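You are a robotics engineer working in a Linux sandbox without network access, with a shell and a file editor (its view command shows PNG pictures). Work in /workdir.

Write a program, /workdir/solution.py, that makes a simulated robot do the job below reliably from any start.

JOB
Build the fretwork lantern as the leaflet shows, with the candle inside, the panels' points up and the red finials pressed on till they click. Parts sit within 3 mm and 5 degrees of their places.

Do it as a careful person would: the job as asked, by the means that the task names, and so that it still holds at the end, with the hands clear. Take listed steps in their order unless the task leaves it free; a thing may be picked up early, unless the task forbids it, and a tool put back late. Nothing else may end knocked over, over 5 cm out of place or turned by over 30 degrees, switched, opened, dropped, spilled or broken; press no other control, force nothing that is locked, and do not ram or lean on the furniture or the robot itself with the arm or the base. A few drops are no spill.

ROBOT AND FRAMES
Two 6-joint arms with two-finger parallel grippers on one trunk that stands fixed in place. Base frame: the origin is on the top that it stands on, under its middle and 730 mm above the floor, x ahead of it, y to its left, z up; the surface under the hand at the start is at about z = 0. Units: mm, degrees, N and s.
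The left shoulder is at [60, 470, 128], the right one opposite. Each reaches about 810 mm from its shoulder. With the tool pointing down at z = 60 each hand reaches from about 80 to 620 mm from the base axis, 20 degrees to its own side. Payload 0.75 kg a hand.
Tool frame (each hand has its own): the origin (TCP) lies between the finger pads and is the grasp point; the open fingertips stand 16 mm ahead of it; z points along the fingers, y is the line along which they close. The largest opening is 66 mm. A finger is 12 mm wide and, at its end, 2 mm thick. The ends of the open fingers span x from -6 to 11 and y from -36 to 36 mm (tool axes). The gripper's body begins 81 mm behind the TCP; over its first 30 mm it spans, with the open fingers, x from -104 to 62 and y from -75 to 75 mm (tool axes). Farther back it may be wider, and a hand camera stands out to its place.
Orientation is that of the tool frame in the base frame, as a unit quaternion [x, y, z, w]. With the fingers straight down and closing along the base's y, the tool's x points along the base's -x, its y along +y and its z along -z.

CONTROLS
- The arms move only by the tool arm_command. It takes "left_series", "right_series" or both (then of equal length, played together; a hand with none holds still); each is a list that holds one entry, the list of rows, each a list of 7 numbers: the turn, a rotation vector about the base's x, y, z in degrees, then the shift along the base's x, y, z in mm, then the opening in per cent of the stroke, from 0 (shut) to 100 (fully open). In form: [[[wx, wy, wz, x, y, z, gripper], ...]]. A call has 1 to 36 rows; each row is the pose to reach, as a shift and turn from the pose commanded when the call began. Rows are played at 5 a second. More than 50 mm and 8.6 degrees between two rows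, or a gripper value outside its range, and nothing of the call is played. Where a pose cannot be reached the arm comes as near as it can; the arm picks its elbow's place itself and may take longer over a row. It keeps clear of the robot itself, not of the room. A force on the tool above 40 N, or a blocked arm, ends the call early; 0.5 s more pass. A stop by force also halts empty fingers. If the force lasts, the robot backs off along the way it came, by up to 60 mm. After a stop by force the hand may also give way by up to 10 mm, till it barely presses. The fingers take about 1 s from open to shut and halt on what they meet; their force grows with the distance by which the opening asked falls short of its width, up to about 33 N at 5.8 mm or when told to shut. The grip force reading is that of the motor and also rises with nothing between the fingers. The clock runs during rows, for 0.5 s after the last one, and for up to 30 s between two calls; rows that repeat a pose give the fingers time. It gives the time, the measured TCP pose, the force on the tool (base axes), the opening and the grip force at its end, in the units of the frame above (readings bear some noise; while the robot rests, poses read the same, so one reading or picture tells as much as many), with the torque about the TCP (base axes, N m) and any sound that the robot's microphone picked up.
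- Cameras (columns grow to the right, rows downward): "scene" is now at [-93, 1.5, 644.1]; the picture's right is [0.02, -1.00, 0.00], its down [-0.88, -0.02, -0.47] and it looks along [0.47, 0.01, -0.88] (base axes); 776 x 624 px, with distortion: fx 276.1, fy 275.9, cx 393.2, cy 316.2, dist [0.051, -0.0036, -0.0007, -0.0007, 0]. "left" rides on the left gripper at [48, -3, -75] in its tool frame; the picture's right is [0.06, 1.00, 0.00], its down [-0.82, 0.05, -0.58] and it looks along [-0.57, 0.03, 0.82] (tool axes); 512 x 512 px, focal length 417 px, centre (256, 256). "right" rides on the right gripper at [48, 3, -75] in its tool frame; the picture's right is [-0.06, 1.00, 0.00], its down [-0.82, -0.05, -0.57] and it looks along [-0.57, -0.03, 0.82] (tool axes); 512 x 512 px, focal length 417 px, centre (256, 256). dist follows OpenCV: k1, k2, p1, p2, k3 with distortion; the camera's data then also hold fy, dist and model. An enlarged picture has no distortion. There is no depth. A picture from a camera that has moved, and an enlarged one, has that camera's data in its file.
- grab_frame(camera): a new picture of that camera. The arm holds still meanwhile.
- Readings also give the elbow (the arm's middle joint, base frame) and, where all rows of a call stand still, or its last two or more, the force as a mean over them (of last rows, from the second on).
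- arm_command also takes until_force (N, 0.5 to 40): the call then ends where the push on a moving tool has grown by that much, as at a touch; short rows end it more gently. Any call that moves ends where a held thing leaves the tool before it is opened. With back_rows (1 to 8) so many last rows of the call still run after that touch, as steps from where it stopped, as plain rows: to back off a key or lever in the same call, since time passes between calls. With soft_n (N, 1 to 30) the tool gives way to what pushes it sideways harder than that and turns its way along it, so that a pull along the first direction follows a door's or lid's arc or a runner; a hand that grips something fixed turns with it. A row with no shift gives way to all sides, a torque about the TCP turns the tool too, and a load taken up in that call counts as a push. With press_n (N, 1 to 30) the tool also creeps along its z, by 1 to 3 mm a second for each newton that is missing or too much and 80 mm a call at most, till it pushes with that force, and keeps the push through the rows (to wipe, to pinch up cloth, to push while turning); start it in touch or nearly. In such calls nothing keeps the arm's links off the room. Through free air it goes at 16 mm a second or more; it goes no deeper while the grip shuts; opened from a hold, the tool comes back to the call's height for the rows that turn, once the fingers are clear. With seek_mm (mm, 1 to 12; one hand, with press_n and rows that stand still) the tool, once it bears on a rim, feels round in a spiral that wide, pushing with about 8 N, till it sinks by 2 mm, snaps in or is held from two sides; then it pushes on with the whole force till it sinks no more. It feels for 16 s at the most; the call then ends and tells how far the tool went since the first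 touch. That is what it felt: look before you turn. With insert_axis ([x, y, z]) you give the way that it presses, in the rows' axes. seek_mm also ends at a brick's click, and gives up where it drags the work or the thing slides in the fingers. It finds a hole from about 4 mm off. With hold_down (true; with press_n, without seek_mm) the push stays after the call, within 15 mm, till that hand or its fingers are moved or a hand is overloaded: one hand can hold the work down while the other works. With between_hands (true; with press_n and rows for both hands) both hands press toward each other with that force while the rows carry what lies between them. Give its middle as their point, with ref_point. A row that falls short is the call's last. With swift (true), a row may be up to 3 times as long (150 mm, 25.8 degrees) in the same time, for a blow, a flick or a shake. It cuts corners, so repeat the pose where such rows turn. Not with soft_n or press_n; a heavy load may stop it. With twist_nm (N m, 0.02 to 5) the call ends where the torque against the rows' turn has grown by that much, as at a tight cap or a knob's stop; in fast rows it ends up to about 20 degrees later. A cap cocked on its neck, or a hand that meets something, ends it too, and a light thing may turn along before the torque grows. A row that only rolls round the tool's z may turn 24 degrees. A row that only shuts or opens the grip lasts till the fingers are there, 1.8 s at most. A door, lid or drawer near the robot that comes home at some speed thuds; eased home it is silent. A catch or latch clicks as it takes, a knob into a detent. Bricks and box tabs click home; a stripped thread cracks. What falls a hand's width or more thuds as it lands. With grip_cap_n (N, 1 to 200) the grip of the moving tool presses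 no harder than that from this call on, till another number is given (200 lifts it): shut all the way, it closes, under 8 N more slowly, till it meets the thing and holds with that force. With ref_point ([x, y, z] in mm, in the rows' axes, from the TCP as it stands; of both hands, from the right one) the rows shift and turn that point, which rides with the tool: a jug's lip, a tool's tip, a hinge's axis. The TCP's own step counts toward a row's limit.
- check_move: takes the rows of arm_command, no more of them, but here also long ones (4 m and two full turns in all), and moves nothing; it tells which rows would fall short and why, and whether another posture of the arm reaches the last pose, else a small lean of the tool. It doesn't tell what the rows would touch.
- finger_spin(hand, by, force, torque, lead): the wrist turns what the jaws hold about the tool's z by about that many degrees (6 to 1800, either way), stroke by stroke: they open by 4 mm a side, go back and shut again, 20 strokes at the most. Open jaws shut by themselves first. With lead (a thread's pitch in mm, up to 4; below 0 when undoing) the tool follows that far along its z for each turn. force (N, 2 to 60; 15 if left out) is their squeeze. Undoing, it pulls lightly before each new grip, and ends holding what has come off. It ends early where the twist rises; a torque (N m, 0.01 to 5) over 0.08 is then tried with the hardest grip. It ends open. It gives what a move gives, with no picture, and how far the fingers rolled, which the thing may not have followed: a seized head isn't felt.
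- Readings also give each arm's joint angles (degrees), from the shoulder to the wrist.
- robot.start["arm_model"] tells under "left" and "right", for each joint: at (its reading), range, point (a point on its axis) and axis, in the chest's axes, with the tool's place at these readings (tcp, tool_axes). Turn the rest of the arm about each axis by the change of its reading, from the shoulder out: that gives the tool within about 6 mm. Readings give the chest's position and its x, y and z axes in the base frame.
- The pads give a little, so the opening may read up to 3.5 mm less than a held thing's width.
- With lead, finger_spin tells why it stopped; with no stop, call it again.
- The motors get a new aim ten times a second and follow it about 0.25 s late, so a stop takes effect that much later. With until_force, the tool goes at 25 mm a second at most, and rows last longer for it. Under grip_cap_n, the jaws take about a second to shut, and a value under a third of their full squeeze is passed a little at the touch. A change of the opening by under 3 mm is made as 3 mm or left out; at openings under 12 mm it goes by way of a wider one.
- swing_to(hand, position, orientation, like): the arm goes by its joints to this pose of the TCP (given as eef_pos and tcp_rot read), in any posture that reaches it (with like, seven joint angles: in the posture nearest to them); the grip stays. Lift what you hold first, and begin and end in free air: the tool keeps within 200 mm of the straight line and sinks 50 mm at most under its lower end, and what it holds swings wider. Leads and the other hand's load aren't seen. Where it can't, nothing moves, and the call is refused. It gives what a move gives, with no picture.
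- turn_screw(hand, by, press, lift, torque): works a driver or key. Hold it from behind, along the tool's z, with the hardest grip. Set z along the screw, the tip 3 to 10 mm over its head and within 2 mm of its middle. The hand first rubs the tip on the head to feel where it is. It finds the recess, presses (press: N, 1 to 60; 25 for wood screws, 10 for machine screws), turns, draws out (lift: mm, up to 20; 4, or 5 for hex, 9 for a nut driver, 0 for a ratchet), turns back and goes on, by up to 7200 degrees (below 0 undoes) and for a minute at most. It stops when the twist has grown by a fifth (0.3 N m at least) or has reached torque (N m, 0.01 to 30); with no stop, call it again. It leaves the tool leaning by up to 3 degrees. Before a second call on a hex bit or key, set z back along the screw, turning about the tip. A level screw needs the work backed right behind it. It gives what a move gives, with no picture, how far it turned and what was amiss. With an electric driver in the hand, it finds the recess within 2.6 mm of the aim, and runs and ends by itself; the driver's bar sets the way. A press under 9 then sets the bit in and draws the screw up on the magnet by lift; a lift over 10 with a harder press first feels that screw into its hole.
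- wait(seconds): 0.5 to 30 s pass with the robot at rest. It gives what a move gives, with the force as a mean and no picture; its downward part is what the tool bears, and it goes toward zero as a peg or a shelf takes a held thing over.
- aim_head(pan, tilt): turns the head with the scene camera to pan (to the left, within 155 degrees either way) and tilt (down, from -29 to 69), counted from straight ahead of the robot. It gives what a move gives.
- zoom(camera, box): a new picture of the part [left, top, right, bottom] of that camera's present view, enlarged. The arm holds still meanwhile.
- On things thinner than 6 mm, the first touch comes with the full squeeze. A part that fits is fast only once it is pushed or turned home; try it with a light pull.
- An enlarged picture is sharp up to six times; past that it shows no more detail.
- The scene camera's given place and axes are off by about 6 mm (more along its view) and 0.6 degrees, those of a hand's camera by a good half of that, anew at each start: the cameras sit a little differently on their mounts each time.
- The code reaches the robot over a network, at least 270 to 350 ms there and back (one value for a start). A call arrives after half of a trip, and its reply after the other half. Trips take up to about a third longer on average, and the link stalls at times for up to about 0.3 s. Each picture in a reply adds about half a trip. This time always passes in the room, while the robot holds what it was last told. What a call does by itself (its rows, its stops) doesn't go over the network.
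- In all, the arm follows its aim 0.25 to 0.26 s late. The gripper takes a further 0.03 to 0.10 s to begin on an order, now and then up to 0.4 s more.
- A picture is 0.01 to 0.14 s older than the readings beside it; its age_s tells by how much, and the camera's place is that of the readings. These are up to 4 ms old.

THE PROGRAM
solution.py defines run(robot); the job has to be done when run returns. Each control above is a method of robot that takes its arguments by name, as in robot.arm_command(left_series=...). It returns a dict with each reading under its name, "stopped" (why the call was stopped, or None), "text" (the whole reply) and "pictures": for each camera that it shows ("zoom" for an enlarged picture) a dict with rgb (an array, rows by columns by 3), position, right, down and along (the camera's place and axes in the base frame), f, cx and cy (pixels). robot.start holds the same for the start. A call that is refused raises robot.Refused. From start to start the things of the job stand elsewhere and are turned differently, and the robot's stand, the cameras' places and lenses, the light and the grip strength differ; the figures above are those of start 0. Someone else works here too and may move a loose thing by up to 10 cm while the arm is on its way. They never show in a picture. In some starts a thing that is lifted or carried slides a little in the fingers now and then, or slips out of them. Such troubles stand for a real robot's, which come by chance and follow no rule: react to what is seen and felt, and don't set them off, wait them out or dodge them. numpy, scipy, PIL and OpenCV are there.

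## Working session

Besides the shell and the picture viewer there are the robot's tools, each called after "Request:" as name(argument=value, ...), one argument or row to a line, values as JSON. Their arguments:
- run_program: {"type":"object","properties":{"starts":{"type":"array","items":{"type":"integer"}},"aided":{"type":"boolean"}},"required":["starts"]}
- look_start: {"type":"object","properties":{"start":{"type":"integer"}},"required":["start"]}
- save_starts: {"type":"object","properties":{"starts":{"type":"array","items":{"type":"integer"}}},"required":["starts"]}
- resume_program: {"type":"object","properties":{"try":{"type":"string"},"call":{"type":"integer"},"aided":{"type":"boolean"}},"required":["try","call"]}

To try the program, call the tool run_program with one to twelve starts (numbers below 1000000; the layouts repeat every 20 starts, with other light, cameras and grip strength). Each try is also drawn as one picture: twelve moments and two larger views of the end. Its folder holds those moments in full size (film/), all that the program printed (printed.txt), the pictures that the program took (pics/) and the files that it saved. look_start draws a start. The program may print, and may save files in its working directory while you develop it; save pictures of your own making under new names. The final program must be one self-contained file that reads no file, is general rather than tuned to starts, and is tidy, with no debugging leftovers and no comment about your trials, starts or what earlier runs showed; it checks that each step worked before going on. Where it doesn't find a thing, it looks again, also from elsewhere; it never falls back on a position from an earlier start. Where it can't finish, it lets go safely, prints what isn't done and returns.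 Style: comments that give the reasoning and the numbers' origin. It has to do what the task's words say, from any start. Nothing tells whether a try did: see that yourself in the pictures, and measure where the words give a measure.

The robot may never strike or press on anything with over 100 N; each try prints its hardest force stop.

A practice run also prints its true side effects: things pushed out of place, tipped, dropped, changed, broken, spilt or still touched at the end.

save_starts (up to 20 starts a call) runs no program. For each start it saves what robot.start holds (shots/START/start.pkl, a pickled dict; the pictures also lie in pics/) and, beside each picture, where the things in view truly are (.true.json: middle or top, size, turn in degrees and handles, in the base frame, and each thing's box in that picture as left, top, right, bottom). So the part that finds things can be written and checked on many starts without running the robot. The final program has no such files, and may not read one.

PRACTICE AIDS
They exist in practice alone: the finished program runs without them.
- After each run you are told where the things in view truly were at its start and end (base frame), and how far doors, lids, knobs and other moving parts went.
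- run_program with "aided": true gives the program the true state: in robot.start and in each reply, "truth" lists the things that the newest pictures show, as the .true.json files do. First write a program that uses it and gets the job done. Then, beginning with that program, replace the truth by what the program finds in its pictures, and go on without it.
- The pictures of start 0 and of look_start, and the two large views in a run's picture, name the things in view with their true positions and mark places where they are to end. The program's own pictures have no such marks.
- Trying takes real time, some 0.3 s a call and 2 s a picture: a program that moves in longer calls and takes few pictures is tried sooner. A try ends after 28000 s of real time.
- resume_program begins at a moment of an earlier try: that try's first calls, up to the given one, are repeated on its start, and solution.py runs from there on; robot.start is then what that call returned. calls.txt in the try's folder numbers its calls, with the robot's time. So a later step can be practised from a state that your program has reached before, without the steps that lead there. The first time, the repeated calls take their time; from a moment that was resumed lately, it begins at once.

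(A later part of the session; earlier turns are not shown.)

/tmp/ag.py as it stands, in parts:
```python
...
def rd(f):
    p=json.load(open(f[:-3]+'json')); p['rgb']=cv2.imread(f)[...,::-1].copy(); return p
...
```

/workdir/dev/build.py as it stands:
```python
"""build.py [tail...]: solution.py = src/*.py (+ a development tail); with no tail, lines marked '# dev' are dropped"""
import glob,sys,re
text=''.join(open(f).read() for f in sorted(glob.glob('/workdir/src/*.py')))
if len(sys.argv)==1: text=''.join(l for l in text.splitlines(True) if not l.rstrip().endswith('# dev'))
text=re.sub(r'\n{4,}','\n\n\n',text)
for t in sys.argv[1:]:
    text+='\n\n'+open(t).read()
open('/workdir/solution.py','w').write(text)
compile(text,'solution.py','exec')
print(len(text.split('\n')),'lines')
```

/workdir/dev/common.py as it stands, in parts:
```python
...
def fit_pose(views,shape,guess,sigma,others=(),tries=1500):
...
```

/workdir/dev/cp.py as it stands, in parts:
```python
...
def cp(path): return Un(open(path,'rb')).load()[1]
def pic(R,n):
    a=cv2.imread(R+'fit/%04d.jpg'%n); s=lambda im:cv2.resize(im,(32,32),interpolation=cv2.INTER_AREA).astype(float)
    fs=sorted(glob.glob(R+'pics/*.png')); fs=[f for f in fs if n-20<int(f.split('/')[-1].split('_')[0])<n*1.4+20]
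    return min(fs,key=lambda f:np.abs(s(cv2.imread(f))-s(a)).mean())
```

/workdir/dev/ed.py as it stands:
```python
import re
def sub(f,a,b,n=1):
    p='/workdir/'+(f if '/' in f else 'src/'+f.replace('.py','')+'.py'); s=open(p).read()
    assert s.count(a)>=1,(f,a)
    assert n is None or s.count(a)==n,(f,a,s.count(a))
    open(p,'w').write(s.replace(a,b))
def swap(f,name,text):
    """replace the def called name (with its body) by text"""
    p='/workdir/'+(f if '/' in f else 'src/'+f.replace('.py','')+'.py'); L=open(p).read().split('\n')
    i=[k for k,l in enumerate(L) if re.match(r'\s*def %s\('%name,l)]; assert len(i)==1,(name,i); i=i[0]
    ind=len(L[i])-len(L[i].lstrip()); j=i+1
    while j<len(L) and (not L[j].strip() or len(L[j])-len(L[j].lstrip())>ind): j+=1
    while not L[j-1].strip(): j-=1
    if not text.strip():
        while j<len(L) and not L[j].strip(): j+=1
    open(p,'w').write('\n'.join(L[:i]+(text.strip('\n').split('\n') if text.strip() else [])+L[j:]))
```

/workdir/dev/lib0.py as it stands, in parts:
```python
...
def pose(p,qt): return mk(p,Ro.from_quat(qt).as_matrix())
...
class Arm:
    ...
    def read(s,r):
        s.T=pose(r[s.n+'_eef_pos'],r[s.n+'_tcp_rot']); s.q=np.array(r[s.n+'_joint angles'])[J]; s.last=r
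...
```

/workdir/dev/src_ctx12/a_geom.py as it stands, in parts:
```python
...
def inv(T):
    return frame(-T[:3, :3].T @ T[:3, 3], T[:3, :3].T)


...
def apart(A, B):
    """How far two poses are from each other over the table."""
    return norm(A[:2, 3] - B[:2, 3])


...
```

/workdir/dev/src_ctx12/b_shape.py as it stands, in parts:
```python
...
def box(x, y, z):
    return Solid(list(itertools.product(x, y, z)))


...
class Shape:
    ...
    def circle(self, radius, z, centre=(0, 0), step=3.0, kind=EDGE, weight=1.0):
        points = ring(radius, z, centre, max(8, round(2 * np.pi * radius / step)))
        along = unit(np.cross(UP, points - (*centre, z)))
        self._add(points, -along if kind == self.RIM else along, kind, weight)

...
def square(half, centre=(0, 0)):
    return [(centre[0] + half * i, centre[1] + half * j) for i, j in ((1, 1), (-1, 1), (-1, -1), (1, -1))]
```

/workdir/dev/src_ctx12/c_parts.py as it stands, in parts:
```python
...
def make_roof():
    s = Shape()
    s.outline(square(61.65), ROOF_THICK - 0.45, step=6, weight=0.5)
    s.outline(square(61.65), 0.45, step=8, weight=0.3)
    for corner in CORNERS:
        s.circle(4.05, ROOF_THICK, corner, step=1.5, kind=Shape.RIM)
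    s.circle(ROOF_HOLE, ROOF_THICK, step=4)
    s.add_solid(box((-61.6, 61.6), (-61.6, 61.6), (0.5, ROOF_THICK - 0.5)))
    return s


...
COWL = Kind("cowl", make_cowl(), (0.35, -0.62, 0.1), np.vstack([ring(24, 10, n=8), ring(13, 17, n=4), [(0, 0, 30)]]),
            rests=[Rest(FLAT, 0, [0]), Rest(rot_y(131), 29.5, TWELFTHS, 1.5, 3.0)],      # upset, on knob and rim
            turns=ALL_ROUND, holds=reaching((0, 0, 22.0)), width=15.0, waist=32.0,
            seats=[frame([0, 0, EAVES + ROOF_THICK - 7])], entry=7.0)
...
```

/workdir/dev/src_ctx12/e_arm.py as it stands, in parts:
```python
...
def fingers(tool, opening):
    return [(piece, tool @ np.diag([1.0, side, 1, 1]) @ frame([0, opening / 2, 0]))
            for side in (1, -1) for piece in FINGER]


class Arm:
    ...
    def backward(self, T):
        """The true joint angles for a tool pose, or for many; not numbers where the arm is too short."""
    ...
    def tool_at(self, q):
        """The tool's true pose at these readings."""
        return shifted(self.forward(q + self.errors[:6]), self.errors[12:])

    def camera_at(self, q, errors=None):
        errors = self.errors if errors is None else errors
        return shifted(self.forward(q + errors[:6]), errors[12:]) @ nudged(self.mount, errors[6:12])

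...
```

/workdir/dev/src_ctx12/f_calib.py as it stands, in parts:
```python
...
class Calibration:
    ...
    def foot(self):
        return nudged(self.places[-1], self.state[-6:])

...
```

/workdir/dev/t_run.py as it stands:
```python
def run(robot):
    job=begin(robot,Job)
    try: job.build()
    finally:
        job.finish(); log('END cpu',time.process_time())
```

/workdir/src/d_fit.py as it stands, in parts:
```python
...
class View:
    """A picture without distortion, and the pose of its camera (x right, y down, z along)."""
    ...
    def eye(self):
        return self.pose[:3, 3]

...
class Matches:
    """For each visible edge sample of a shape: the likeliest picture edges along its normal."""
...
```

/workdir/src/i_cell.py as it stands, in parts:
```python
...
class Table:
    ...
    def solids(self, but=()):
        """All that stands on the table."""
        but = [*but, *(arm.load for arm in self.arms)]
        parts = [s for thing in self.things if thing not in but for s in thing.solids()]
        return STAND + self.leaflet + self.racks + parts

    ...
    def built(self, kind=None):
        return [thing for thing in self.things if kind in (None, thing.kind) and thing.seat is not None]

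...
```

```bash
cd /workdir && grep -n "ROOF_HOLE\|61\.6\|EAVES =" src/*.py; sed -n 125,215p src/c_parts.py
```

```text
src/c_parts.py:12:ROOF_THICK, ROOF_HOLE = 10.0, 26.4
src/c_parts.py:63:    s.outline(square(61.65), ROOF_THICK - 0.45, step=6, weight=0.5)
src/c_parts.py:64:    s.outline(square(61.65), 0.45, step=8, weight=0.3)
src/c_parts.py:67:    s.circle(ROOF_HOLE, ROOF_THICK, step=4)
src/c_parts.py:68:    s.add_solid(box((-61.6, 61.6), (-61.6, 61.6), (0.5, ROOF_THICK - 0.5)))
src/c_parts.py:154:EAVES = FOOT_TOP + POST_BODY
src/c_parts.py:200:                   for hold in reaching((0, (62 + ROOF_HOLE) / 2, z), (0, 180), LEANS[:7], price)],
src/c_parts.py:201:            width=62 - ROOF_HOLE, seats=[frame([0, 0, EAVES])], entry=PIN, tips=[(*c, 0) for c in CORNERS])
        self.name, self.shape, self.tone, self.core = name, shape, np.float32(tone), np.array(core)
        self.rests, self.turns, self.holds, self.width, self.waist = rests, list(turns), holds, width, waist
        self.seats, self.entry, self.tips, self.proud = seats, entry, np.array(tips, float), proud
        self.count, self.round = len(seats), len(self.turns) > 4
        self.opening = width + 14.0         # the fingers pass 7 mm from it on either side
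        self.cloud = np.vstack([solid.surface(7.0) for solid, _ in shape.solids])
        self.radius = lengths(self.cloud[:, :2]).max()
        self.standing = next((rest for rest in rests if np.allclose(rest.pose, frame())), None)
        # A part that has fallen may also lean on something.
        if self.round:
            self.leanings = [Rest(T[:3, :3], T[2, 3] + 2, range(0, 360, 45), 4.0, 12.0)
                             for T in map(self.tipped, range(30, 180, 30))]
        else:
            self.leanings = [Rest(rest.pose[:3, :3], rest.pose[2, 3] + 8, rest.yaws, 8.0, 8.0)
                             for rest in rests if not rest.rack]

    def tipped(self, tilt):
        """The part's pose on the table, tipped over by so many degrees."""
        return frame(-(self.cloud @ rot_y(tilt)[2]).min() * UP, rot_y(tilt))

    def rights_itself(self, tilt):
        """Whether the part falls back on its base when it is let go of at this tilt, with 3 mm to spare."""
        points, middle = self.cloud @ rot_y(tilt).T, rot_y(tilt) @ self.core.mean(axis=0)
        return tilt == 0 or points[points[:, 2].argmin(), 0] > middle[0] + 3


FLAT, ON_SIDE, ON_HEAD = np.eye(3), rot_y(90), rot_y(180)
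QUARTERS, TWELFTHS, ALL_ROUND = range(0, 360, 90), range(0, 360, 30), range(0, 360, 15)
LEANS = (0, 10, -10, 20, -20, 30, -30, 38, -38, 45, -45, 51, 56)    # beyond these the hand meets the table
EAVES = FOOT_TOP + POST_BODY
PLATE = np.vstack([ring(34, 0, n=8), [(*c, 0) for c in square(55) + [(56, 0), (0, 56), (-56, 0), (0, -56)]]])


def four(*place):
    return [frame(R=rot_z(a)) @ frame(place) for a in QUARTERS]


def reaching(point, bearings=(0,), leans=LEANS, price=0.0):
    """Holds in which the fingertips reach to a point of the part, with the hand's camera at these bearings.
    They reach as far down as they can, since a part may slide in the fingers."""
    return [(point, bearing, lean, price + (lean / 22) ** 2) for lean in leans for bearing in bearings]


# The foot and the roof are wider than the fingers open, so they are pinched between their edge and their hole.
FOOT = Kind("foot", make_foot(), (0.46, -0.28, 0.3), PLATE + 20 * UP,
            rests=[Rest(FLAT, 0, range(0, 90, 10), height=2.5)], turns=QUARTERS,
            holds=reaching((0, (64 + RECESS_RADIUS) / 2, FOOT_TOP - 4.0), (0, 180), LEANS[:7] + (15, -15)),
            width=64 - RECESS_RADIUS, seats=[frame()], entry=0.0)
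CUP = Kind("cup", make_cup(), (0.42, -0.76, 0.1), np.vstack([ring(17, 7, n=8), ring(7, 4, n=4)]),
           rests=[Rest(FLAT, 0, [0]), Rest(ON_SIDE, 23, TWELFTHS), Rest(ON_HEAD, 14, [0])], turns=ALL_ROUND,
           holds=reaching((0, 0, 6.0)), width=46.0, waist=7.0,
           seats=[frame([0, 0, FOOT_TOP - RECESS_DEPTH])], entry=RECESS_DEPTH, proud=1.5)
CANDLE = Kind("candle", make_candle(), (0.58, -0.6, 0.6), np.vstack([ring(13, z, n=6) for z in (6, 32)]),
              rests=[Rest(FLAT, 0, [0]), Rest(ON_SIDE, 19, TWELFTHS), Rest(ON_HEAD, 39, [0], 2.0, 4.0)],
              turns=ALL_ROUND, holds=reaching((0, 0, 17.0)), width=38.0, waist=19.0,
              seats=[frame([0, 0, FOOT_TOP - RECESS_DEPTH + 3])], entry=11.0)
POST = Kind("post", make_post(), (0.23, -0.17, 0.38),
            [(x, y, z) for z in (5, 35, 70, 100) for x, y in square(6.5)] + [(0, 0, 115)],
            rests=[Rest(FLAT, 20, TWELFTHS, rack=box((-27, 27), (-27, 27), (-20, -0.5)))]
            + [Rest(ON_SIDE @ rot_z(a), 10, range(0, 360, 15)) for a in QUARTERS]
            + [Rest(FLAT, TENON, TWELFTHS)],
            turns=[0], holds=reaching((0, 0, 76.0), QUARTERS), width=20.0, waist=70.0,
            seats=four(PITCH, PITCH, FOOT_TOP), entry=TENON, tips=[(0, 0, -TENON)])
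# A panel stands in its rack with the point of its fretwork up. Its holds are those that fit between two posts.
PANEL = Kind("panel", make_panel(), (0.4, -0.29, -0.4), [(x, 0, z) for x in (-35, 0, 35) for z in (25, 50, 75, 99)],
             rests=[Rest(FLAT, 4, range(0, 180, 12), 1.5, 2.0, rack=box((-51, 51), (-28, 28), (-4, 16))),
                    Rest(rot_x(90), 2, range(0, 360, 12))], turns=(0, 180),
             holds=reaching((-15, 0, 72.0), leans=(0, -10, -20)) + reaching((-15, 0, 60.0), leans=[-10], price=0.1)
             + reaching((-15, 0, 82.0), leans=(-20, -30, -38), price=0.5)
             + reaching((-4, 0, 72.0), leans=[10], price=0.5),
             width=4.0, seats=four(0, PITCH, FOOT_TOP), entry=POST_BODY, tips=[(-PANEL_HALF, 0, 0), (PANEL_HALF, 0, 0)])
ROOF = Kind("roof", make_roof(), (0.46, -0.28, 0.3), PLATE + 8 * UP,
            rests=[Rest(FLAT, 12, range(0, 90, 10), 3.0, 2.0, rack=box((-50, 50), (-50, 50), (-12, -7))),
                   Rest(FLAT, 0, range(0, 90, 10), 4.0, 4.0)], turns=QUARTERS,
            holds=[hold for z, price in ((-3.0, 0), (1.5, 2))
                   for hold in reaching((0, (62 + ROOF_HOLE) / 2, z), (0, 180), LEANS[:7], price)],
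            width=62 - ROOF_HOLE, seats=[frame([0, 0, EAVES])], entry=PIN, tips=[(*c, 0) for c in CORNERS])
FINIAL = Kind("finial", make_finial(), (1.2, 0.17, 0.35), np.vstack([ring(6, z, n=4) for z in (6, 17)]),
              rests=[Rest(FLAT, 0, [0]), Rest(ON_SIDE, 11, TWELFTHS), Rest(ON_HEAD, 24, [0])], turns=ALL_ROUND,
              holds=reaching((0, 0, 2.5)), width=22.0, waist=11.0,
              seats=four(PITCH, PITCH, EAVES + ROOF_THICK), entry=PIN - ROOF_THICK, proud=1.8)
COWL = Kind("cowl", make_cowl(), (0.35, -0.62, 0.1), np.vstack([ring(24, 10, n=8), ring(13, 17, n=4), [(0, 0, 30)]]),
            rests=[Rest(FLAT, 0, [0]), Rest(rot_y(131), 29.5, TWELFTHS, 1.5, 3.0)],      # upset, on knob and rim
            turns=ALL_ROUND, holds=reaching((0, 0, 22.0)), width=15.0, waist=32.0,
            seats=[frame([0, 0, EAVES + ROOF_THICK - 7])], entry=7.0)
KIT = (FOOT, CUP, CANDLE, POST, PANEL, ROOF, FINIAL, COWL)      # in the leaflet's order
```

```bash
cd /workdir && cat > /tmp/e3.py <<'EOF'
exec(open('/workdir/dev/ed.py').read())
sub('c_parts','10.0, 26.4','10.0, 26.9')
sub('c_parts','square(61.65)','square(61.9)',2)
sub('c_parts','s.circle(4.05,','s.circle(4.0,')
sub('c_parts','box((-61.6, 61.6), (-61.6, 61.6)','box((-61.85, 61.85), (-61.85, 61.85)')
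EOF
python3 /tmp/e3.py && python3 dev/build.py dev/common.py dev/t_run.py && cat dev/load.py && cat > /tmp/cw.py <<'EOF'
exec(open('/tmp/ag.py').read())
import sys
def gather(kind,step):
  data=[]
  for R in sorted(glob.glob('/workdir/runs/05[56]_*/')):
    L=open(R+'log.txt').read().split('\n')
    n=[int(l.split()[0]) for l in L if 'checkpoint install%d'%step in l]
    if not n: continue
    n=n[0]; j=cp(R+'cp_install%d.pkl'%step)
    if not j.built(kind) or j.lookout: continue
    th=j.built(kind)[-1]
    try:
        v=View(rd(pic(R,n))); h=View(rd(pic(R,n-1)))
    except Exception as e: continue
    if v.size[0]==512 or h.size[0]!=512: continue
    v.pose=j.head.pose
    v.screens=[s for a in j.arms for s in a.solids()]
    arm=min(j.arms,key=lambda a:apart(a.tool,j.foot.pose))
    q=arm.backward(h.pose@inv(arm.mount)); h.pose=arm.camera_at(q); h.screens=fingers(arm.tool_at(q),arm.opening)
    data.append((R,v,h,th.pose,j.solids(but=[th])))
  return data
def draw(v,shape,T,others,size=460,mm=80):
    f=fit_pose([v],shape,T,[1.5,1.5,1.5,.7,.7,.1],others,1500)
    m=Matches(v,shape,f.pose,others,np.eye(6)*1e-3)
    hit=((np.abs(m.offset)<2*np.hypot(.55,.1*m.scale)[:,None])&(m.strength>.25)).any(axis=1)
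    c=m.uv.mean(axis=0); k=size/mm/m.scale.mean(); h=size/2/k
    im=cv2.warpAffine(v.rgb,np.array([[k,0,h*k-k*c[0]],[0,k,h*k-k*c[1]]]),(size,)*2,flags=cv2.INTER_CUBIC)
    for u,hh in zip(m.uv,hit): cv2.circle(im,tuple(int(x) for x in np.round((k*(u-c)+h*k)*16)),20,(0,255,255) if hh else (255,0,255),-1,cv2.LINE_AA,4)
    cv2.putText(im,'%.2f'%f.support,(5,20),0,.7,(255,255,0),2)
    return im
EOF
cat > /tmp/cw1.py <<'EOF'
exec(open('/tmp/cw.py').read())
D=gather(COWL,16)[:3]
cv2.imwrite('/tmp/m.png',np.vstack([np.hstack([draw(d[k],COWL.shape,d[3],d[4],600) for d in D]) for k in (1,2)])[...,::-1])
EOF
python3 /tmp/cw1.py
```

```text
2519 lines
import glob,os,pickle,time,sys
for _f in sorted(glob.glob('/workdir/src/*.py')):
    exec(compile(open(_f).read(),_f,'exec'))
np.set_printoptions(precision=2,suppress=True,linewidth=200)
def draw(view,items,scale=2,others=()):
    im=cv2.resize(view.rgb,None,fx=scale,fy=scale,interpolation=cv2.INTER_CUBIC)
    for k,(shape,T) in enumerate(items):
        oth=list(others)+[s for j,(sh,P) in enumerate(items) if j!=k for s in sh.placed(P)]
        m=Matches(view,shape,T,oth,np.eye(6)*1e-3)
        if not m.count: continue
        hit=((np.abs(m.offset)<2*np.hypot(.55,.1*m.scale)[:,None])&(m.strength>.25)).any(axis=1)
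        for u,h in zip(m.uv,hit):
            cv2.circle(im,tuple(int(v) for v in np.round(((u+.5)*scale-.5)*16)),int(16*max(1,scale*.6)),(0,255,255) if h else (255,0,255),-1,cv2.LINE_AA,4)
    return im
def save(name,ims,cols=3):
    if not isinstance(ims,list): ims=[ims]
    h=max(i.shape[0] for i in ims); w=max(i.shape[1] for i in ims); cols=min(cols,len(ims))
    W=np.zeros((h*((len(ims)+cols-1)//cols),w*cols,3),np.uint8)
    for k,i in enumerate(ims): W[k//cols*h:k//cols*h+i.shape[0],k%cols*w:k%cols*w+i.shape[1]]=i
    cv2.imwrite(name,W[...,::-1])
def resid(view,shape,T,others=()):
    """mean residual (mm, outward +) by tag"""
    m=Matches(view,shape,T,others,np.eye(6)*.15)
    out={}
    k=np.argmax(m.strength*np.exp(-.5*(m.offset/m.scale[:,None]/.8)**2),axis=1)
    o=m.offset[np.arange(m.count),k]/m.scale; s=m.strength[np.arange(m.count),k]
    for t in np.unique(m.rows[:,8]):
        sel=(m.rows[:,8]==t)&(s>.3)&(np.abs(o)<1.5)
        if sel.sum()>2: out[int(t)]=round(float(np.median(o[sel])),2)
    return out
import json
def picture(path):
    d=json.load(open(path[:-4]+'.json')); d['rgb']=cv2.imread(path)[...,::-1].copy(); return d
class Rb:
    def __init__(s,start): s.start=pickle.load(open(f'/workdir/shots/{start}/start.pkl','rb'))
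def handview(arm,path):
    v=View(picture(path)); v.q=arm.backward(v.pose@inv(arm.mount)); v.pose=arm.camera_at(v.q); v.tool=arm.tool_at(v.q); return v
def measure(views,make,p0,T,sig=(6,6,6,2,2,4),others=(),cam=(.3,.3,.3,.1,.1,.1),psig=1.0,its=6,win=1.0,verbose=True):
    """fit the parameters of make(**p) and one pose; each view may be a little off"""
    p=dict(p0); keys=list(p)
    T=fit_pose(views,make(**p),T,list(sig),others,tries=3000).pose
    D=np.zeros((len(views),6)); n=len(keys); N=n+6+6*len(views)
    for it in range(its):
        sh=make(**p); shs=[make(**{**p,k:p[k]+1e-3}) for k in keys]
        H=np.zeros((N,N)); g=np.zeros(N); rs=[]
        for i,v in enumerate(views):
            P=nudged(T,D[i]); m=Matches(v,sh,P,others,np.eye(6)*.3)
            if not m.count: continue
            eye=apply(inv(P),v.eye); rows=sh.seen_from(eye)
            idx=np.argmin(((m.rows[:,None,:6]-rows[None,:,:6])**2).sum(2),axis=1)
            Jp=np.zeros((m.count,n))
            for k,s2 in enumerate(shs):
                r2=s2.seen_from(eye)
                if len(r2)==len(rows): Jp[:,k]=((v.project(apply(P,r2[idx,:3]))-m.uv)*m.normal).sum(1)/1e-3
            wd=np.hypot(.6,m.scale*max(.15,win*.6**it))
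            a=m.strength*np.exp(-.5*(m.offset/wd[:,None])**2); k=a.argmax(1); o=m.offset[np.arange(m.count),k]; w=(a.max(1)/(a.max(1)+.2))/wd**2/3
            J=np.zeros((m.count,N)); J[:,:n]=Jp; J[:,n:n+6]=m.jacobian; J[:,n+6+6*i:n+12+6*i]=m.jacobian
            H+=J.T@(J*w[:,None]); g+=J.T@(w*o); rs.append(np.mean(a.max(1)>.15))
        pr=np.r_[np.full(n,psig**-2),np.full(6,1e-2),np.tile(np.array(cam)**-2.,len(views))]
        x0=np.r_[[p[k]-p0[k] for k in keys],np.zeros(6),D.ravel()]
        C=np.linalg.inv(H+np.diag(pr)); x=C@(g-pr*x0)
        for k,key in enumerate(keys): p[key]+=x[k]
        T=nudged(T,x[n:n+6]); D+=x[n+6:].reshape(-1,6)
    if verbose:
        print(' '.join(f'{k}={p[k]:.2f}({np.sqrt(C[i,i]):.2f})' for i,k in enumerate(keys))); print('  pose',T[:3,3],round(yaw_of(T),2),round(tilt_of(T),2),'support',np.round(rs,2))
    return p,T,[nudged(T,d) for d in D]
def truths(s):
    d=json.load(open(f'/workdir/shots/{s%20}/pics/000_scene.true.json')); return d if isinstance(d,list) else d['things']
def true_pose(t):
    return frame([t['centre'][0],t['centre'][1],t['foot_top_z'][0]+(TENON if 'post' in t['name'] else 0)],rot_z(t['yaw']))
def sceneview(s):
    p=dict(Rb(s).start['pictures']['scene'])
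    K=np.array([[p['f'],0,p['cx']-.5],[0,p['fy'],p['cy']-.5],[0,0,1]]); K2=K.copy(); K2[1,1]=p['f']
    p['rgb']=cv2.undistort(p['rgb'],K,np.array(p['dist'],float),None,K2); return View(p)
def ov(path):
    d=pickle.load(open(path,'rb')); d['rgb']=cv2.imdecode(d['rgb'],1); return View(d)
```

View /tmp/m.png

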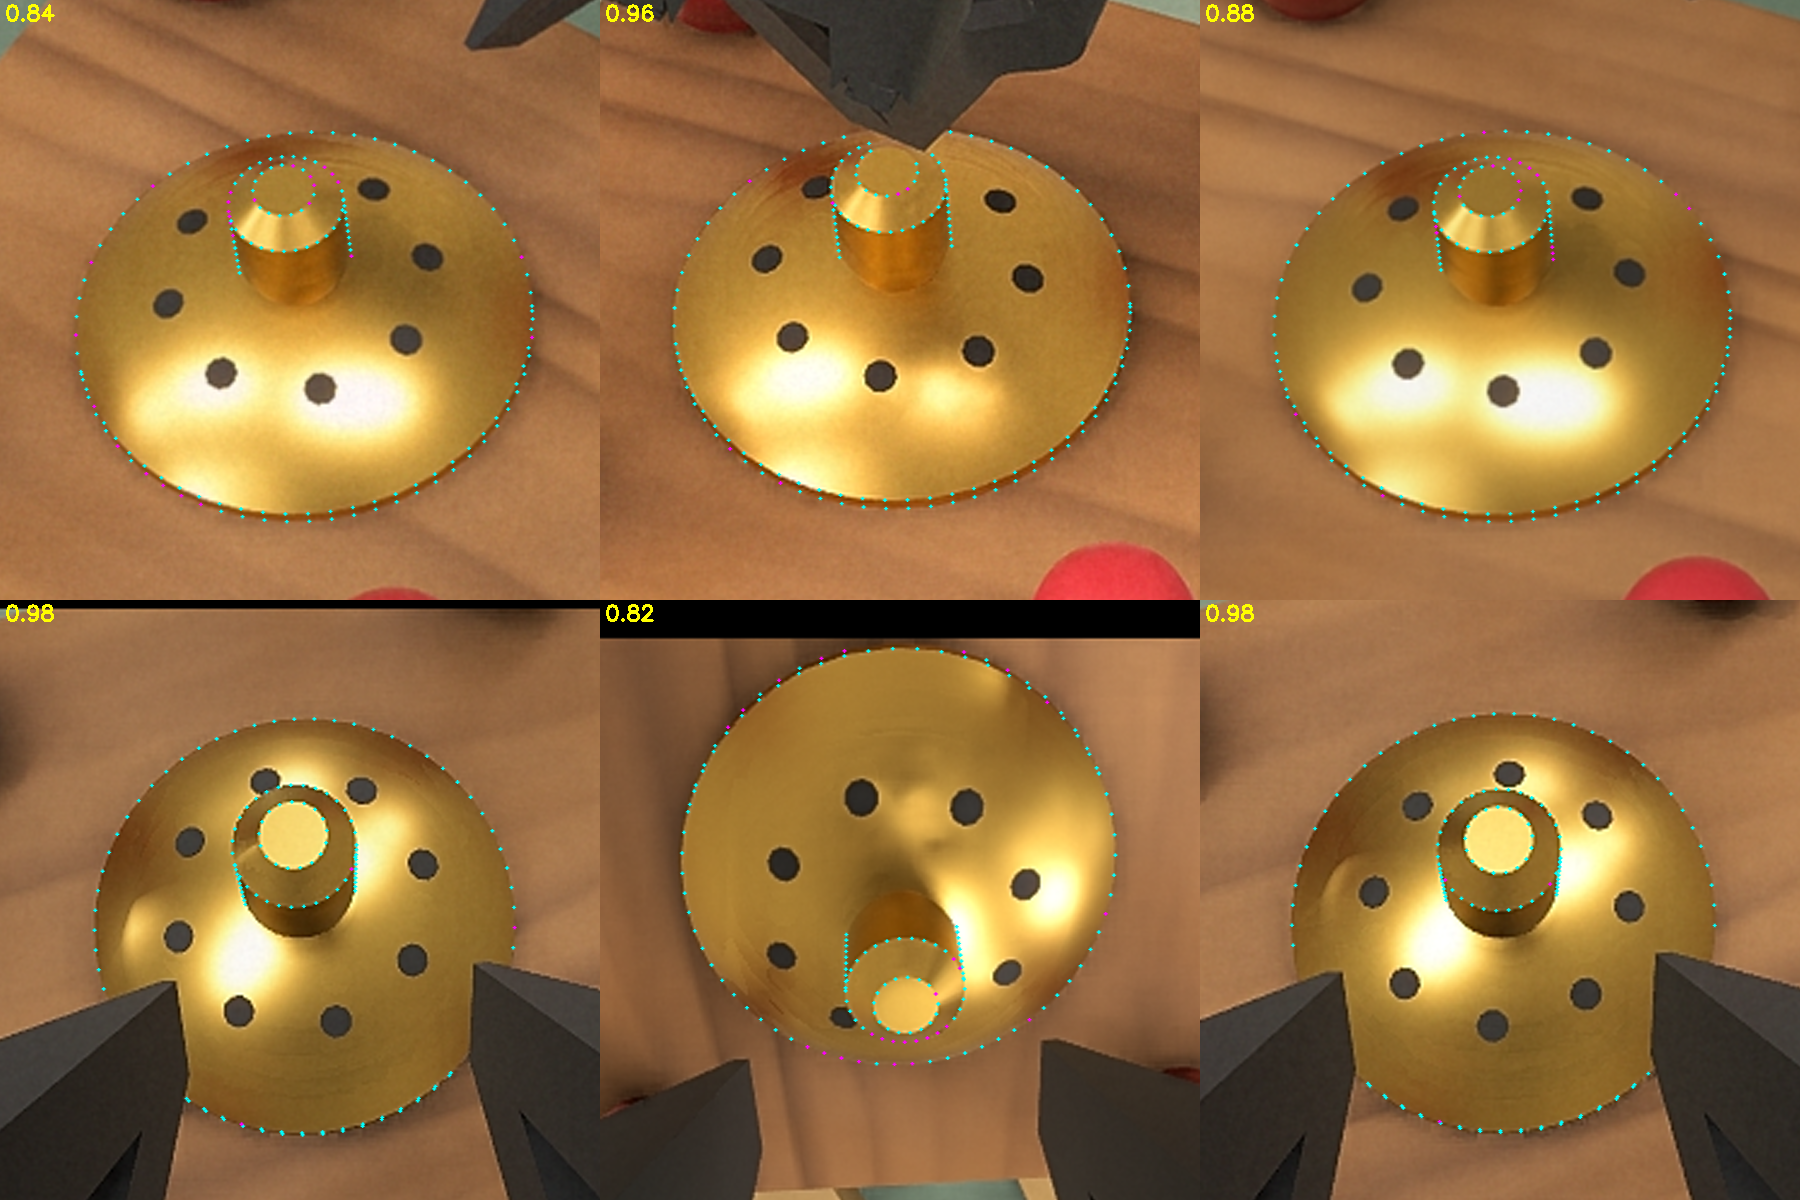

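```bash
cd /workdir && for s in 140 150 143; do echo == $s; grep -B9 -A8 "TROUBLE" runs/056_start$s/log.txt | grep -v settle | cut -c1-230; done
```

```text
== 140
512 1126       guides [ 0.28 -0.93]
512 1126    aim 0 miss [-0.58 -1.41 10.81] turn [0.77 0.02 0.76] reg [-0.24 -0.13  1.08]
518 1136       guides [ 0.09 -0.85]
518 1136    try 1 miss [-1.47 -1.33 -2.15] -2.1 turn [-0.64 -0.5  -0.35] F [0.9, -0.5, 5.1] reg [ 0.21 -0.22  1.71]
519 1140    lower 0 3.0 [ 0.56 -1.33  8.47 -1.45 -0.76 -0.06] [-0.6, 1.7, 12.5]
521 1140    looked [-0.09 -1.95 10.86] 1.6
522 1145    lower 0 8.0 [ 2.27 -2.73  8.49 -2.33 -1.18  0.05] [0.7, 0.2, 16.6]
524 1145 TROUBLE the lantern isn't where it was
537 1158    lantern 0.76 752 [ 0.42 -0.09  0.03  0.11 -0.04  0.28]
540 1166       guides [ 0.09 -0.85]
540 1166    aim 0 miss [-0.46  0.86  8.5 ] turn [-0.05 -0.34 -0.49] reg [-0.28  0.32  1.15]
546 1175       guides [ 0.09 -0.85]
546 1175    try 1 miss [-0.58 -0.92 -5.45] -5.4 turn [ 0.2  -0.02 -0.29] F [0.3, -0.9, -0.3] reg [-0.75  0.08  0.79]
547 1179    lower 0 3.0 [ 1.27 -1.35 -0.14 -0.42 -0.14  0.14] [1.2, -0.8, 4.4]
== 150
595 1310    ! arm_command None ['heard: snap']
595 1310    press left 9 [-1.26  0.02 -0.39] [-0.24  0.13  0.01] [-0.5, -0.8, 13.3]
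597 1314 checkpoint install14
597 1314 finial direct right 4.2 lean 38 [83.8, -35.2, -0.2, 0.2, -0.2, -45.0] [213.2, 11.3, 138.8, 0.0, 0.0, -19.9]
600 1324    seen 0.0 [0. 0. 0. 0. 0. 0.]
600 1324    refound finial 1 1 [171.4, -1.0, 11.0, 114.7, 23.2, -114.8]
600 1324 TROUBLE neither arm can bring the finial to its place
613 1340    lantern 0.86 870 [ 0.38 -0.17 -0.68 -0.01 -0.33  0.01]
613 1340    gone finial [171.4, -1.0, 11.0, 114.7, 23.2, -114.8] 0.5125523012552301 102
613 1340    found finial 2 [158.1, -3.6, 23.5, -0.0, 177.7, 0.4]
615 1354    seen 0.58 [-0.13 -0.6  -0.58  0.02 -0.02  0.  ]
615 1354    refound finial 1 0 [158.2, -4.2, -0.7, 0.1, -0.2, -0.0]
615 1354 finial direct right 5.1 lean 38 [158.2, -4.2, -0.7, 0.2, -0.2, -75.0] [213.2, 11.3, 138.8, 0.0, 0.0, -19.9]
617 1366    seen 0.97 [ 0.11 -0.33 -0.91 -0.41 -0.54 -0.  ]
== 143
525 1174    ! arm_command None ['heard: snap']
525 1174    press left 9 [ 0.47  1.12 -0.86] [ 0.24 -0.24 -0.11] [-0.5, 0.1, 13.0]
527 1179 checkpoint install14
527 1179 finial direct right 6.7 lean 51 [25.4, -73.5, -0.3, -0.3, 0.0, 165.0] [182.9, 11.2, 138.8, 0.0, 0.0, 99.0]
531 1193    seen 1.0 [-2.38 -0.12 -0.68  0.04  0.04 -0.  ]
535 1202    ! arm_command None ["right hand out of reach, approached as far as the arm can: row 2 (row 2: the arm would meet the robot's body; short by 3.0 mm and 0.0 degrees)"]
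535 1202 TROUBLE the right arm was stopped: out of reach
551 1224    lantern 0.86 828 [-0.05 -0.16 -0.38  0.03 -0.22 -0.08]
551 1224 finial direct right 7.7 lean 56 [23.0, -73.6, -1.0, -0.2, -0.0, 165.0] [182.9, 11.2, 138.8, 0.0, 0.0, 114.0]
554 1238    seen 0.95 [-0.43  0.32  0.26 -0.15 -0.12 -0.  ]
561 1251    hold [-0.21  0.18 -0.78 -0.05  0.09 -0.26] 21.6
564 1258       reconciled [-0.27 -1.59  0.32] 0.93 1.0
```

```bash
cd /workdir && python3 dev/build.py && python3 dev/lint.py -a; python3 dev/build.py dev/common.py dev/t_run.py; cat dev/mockall
```

```text
2413 lines
attribute? 137 hull.equations
attribute? 138 hull.simplices
attribute? 2385 contextlib.suppress
attribute? 137 hull.equations
unused: []
long: []
2519 lines
#!/bin/bash
cd /workdir; (OMP_NUM_THREADS=1 python3 dev/mock.py 0 1 2 3 4 5 6 7 8 9 > /tmp/m1.txt 2>&1 &  OMP_NUM_THREADS=1 python3 dev/mock.py 10 11 12 13 14 15 16 17 18 19 > /tmp/m2.txt 2>&1; wait); cat /tmp/m1.txt /tmp/m2.txt
```

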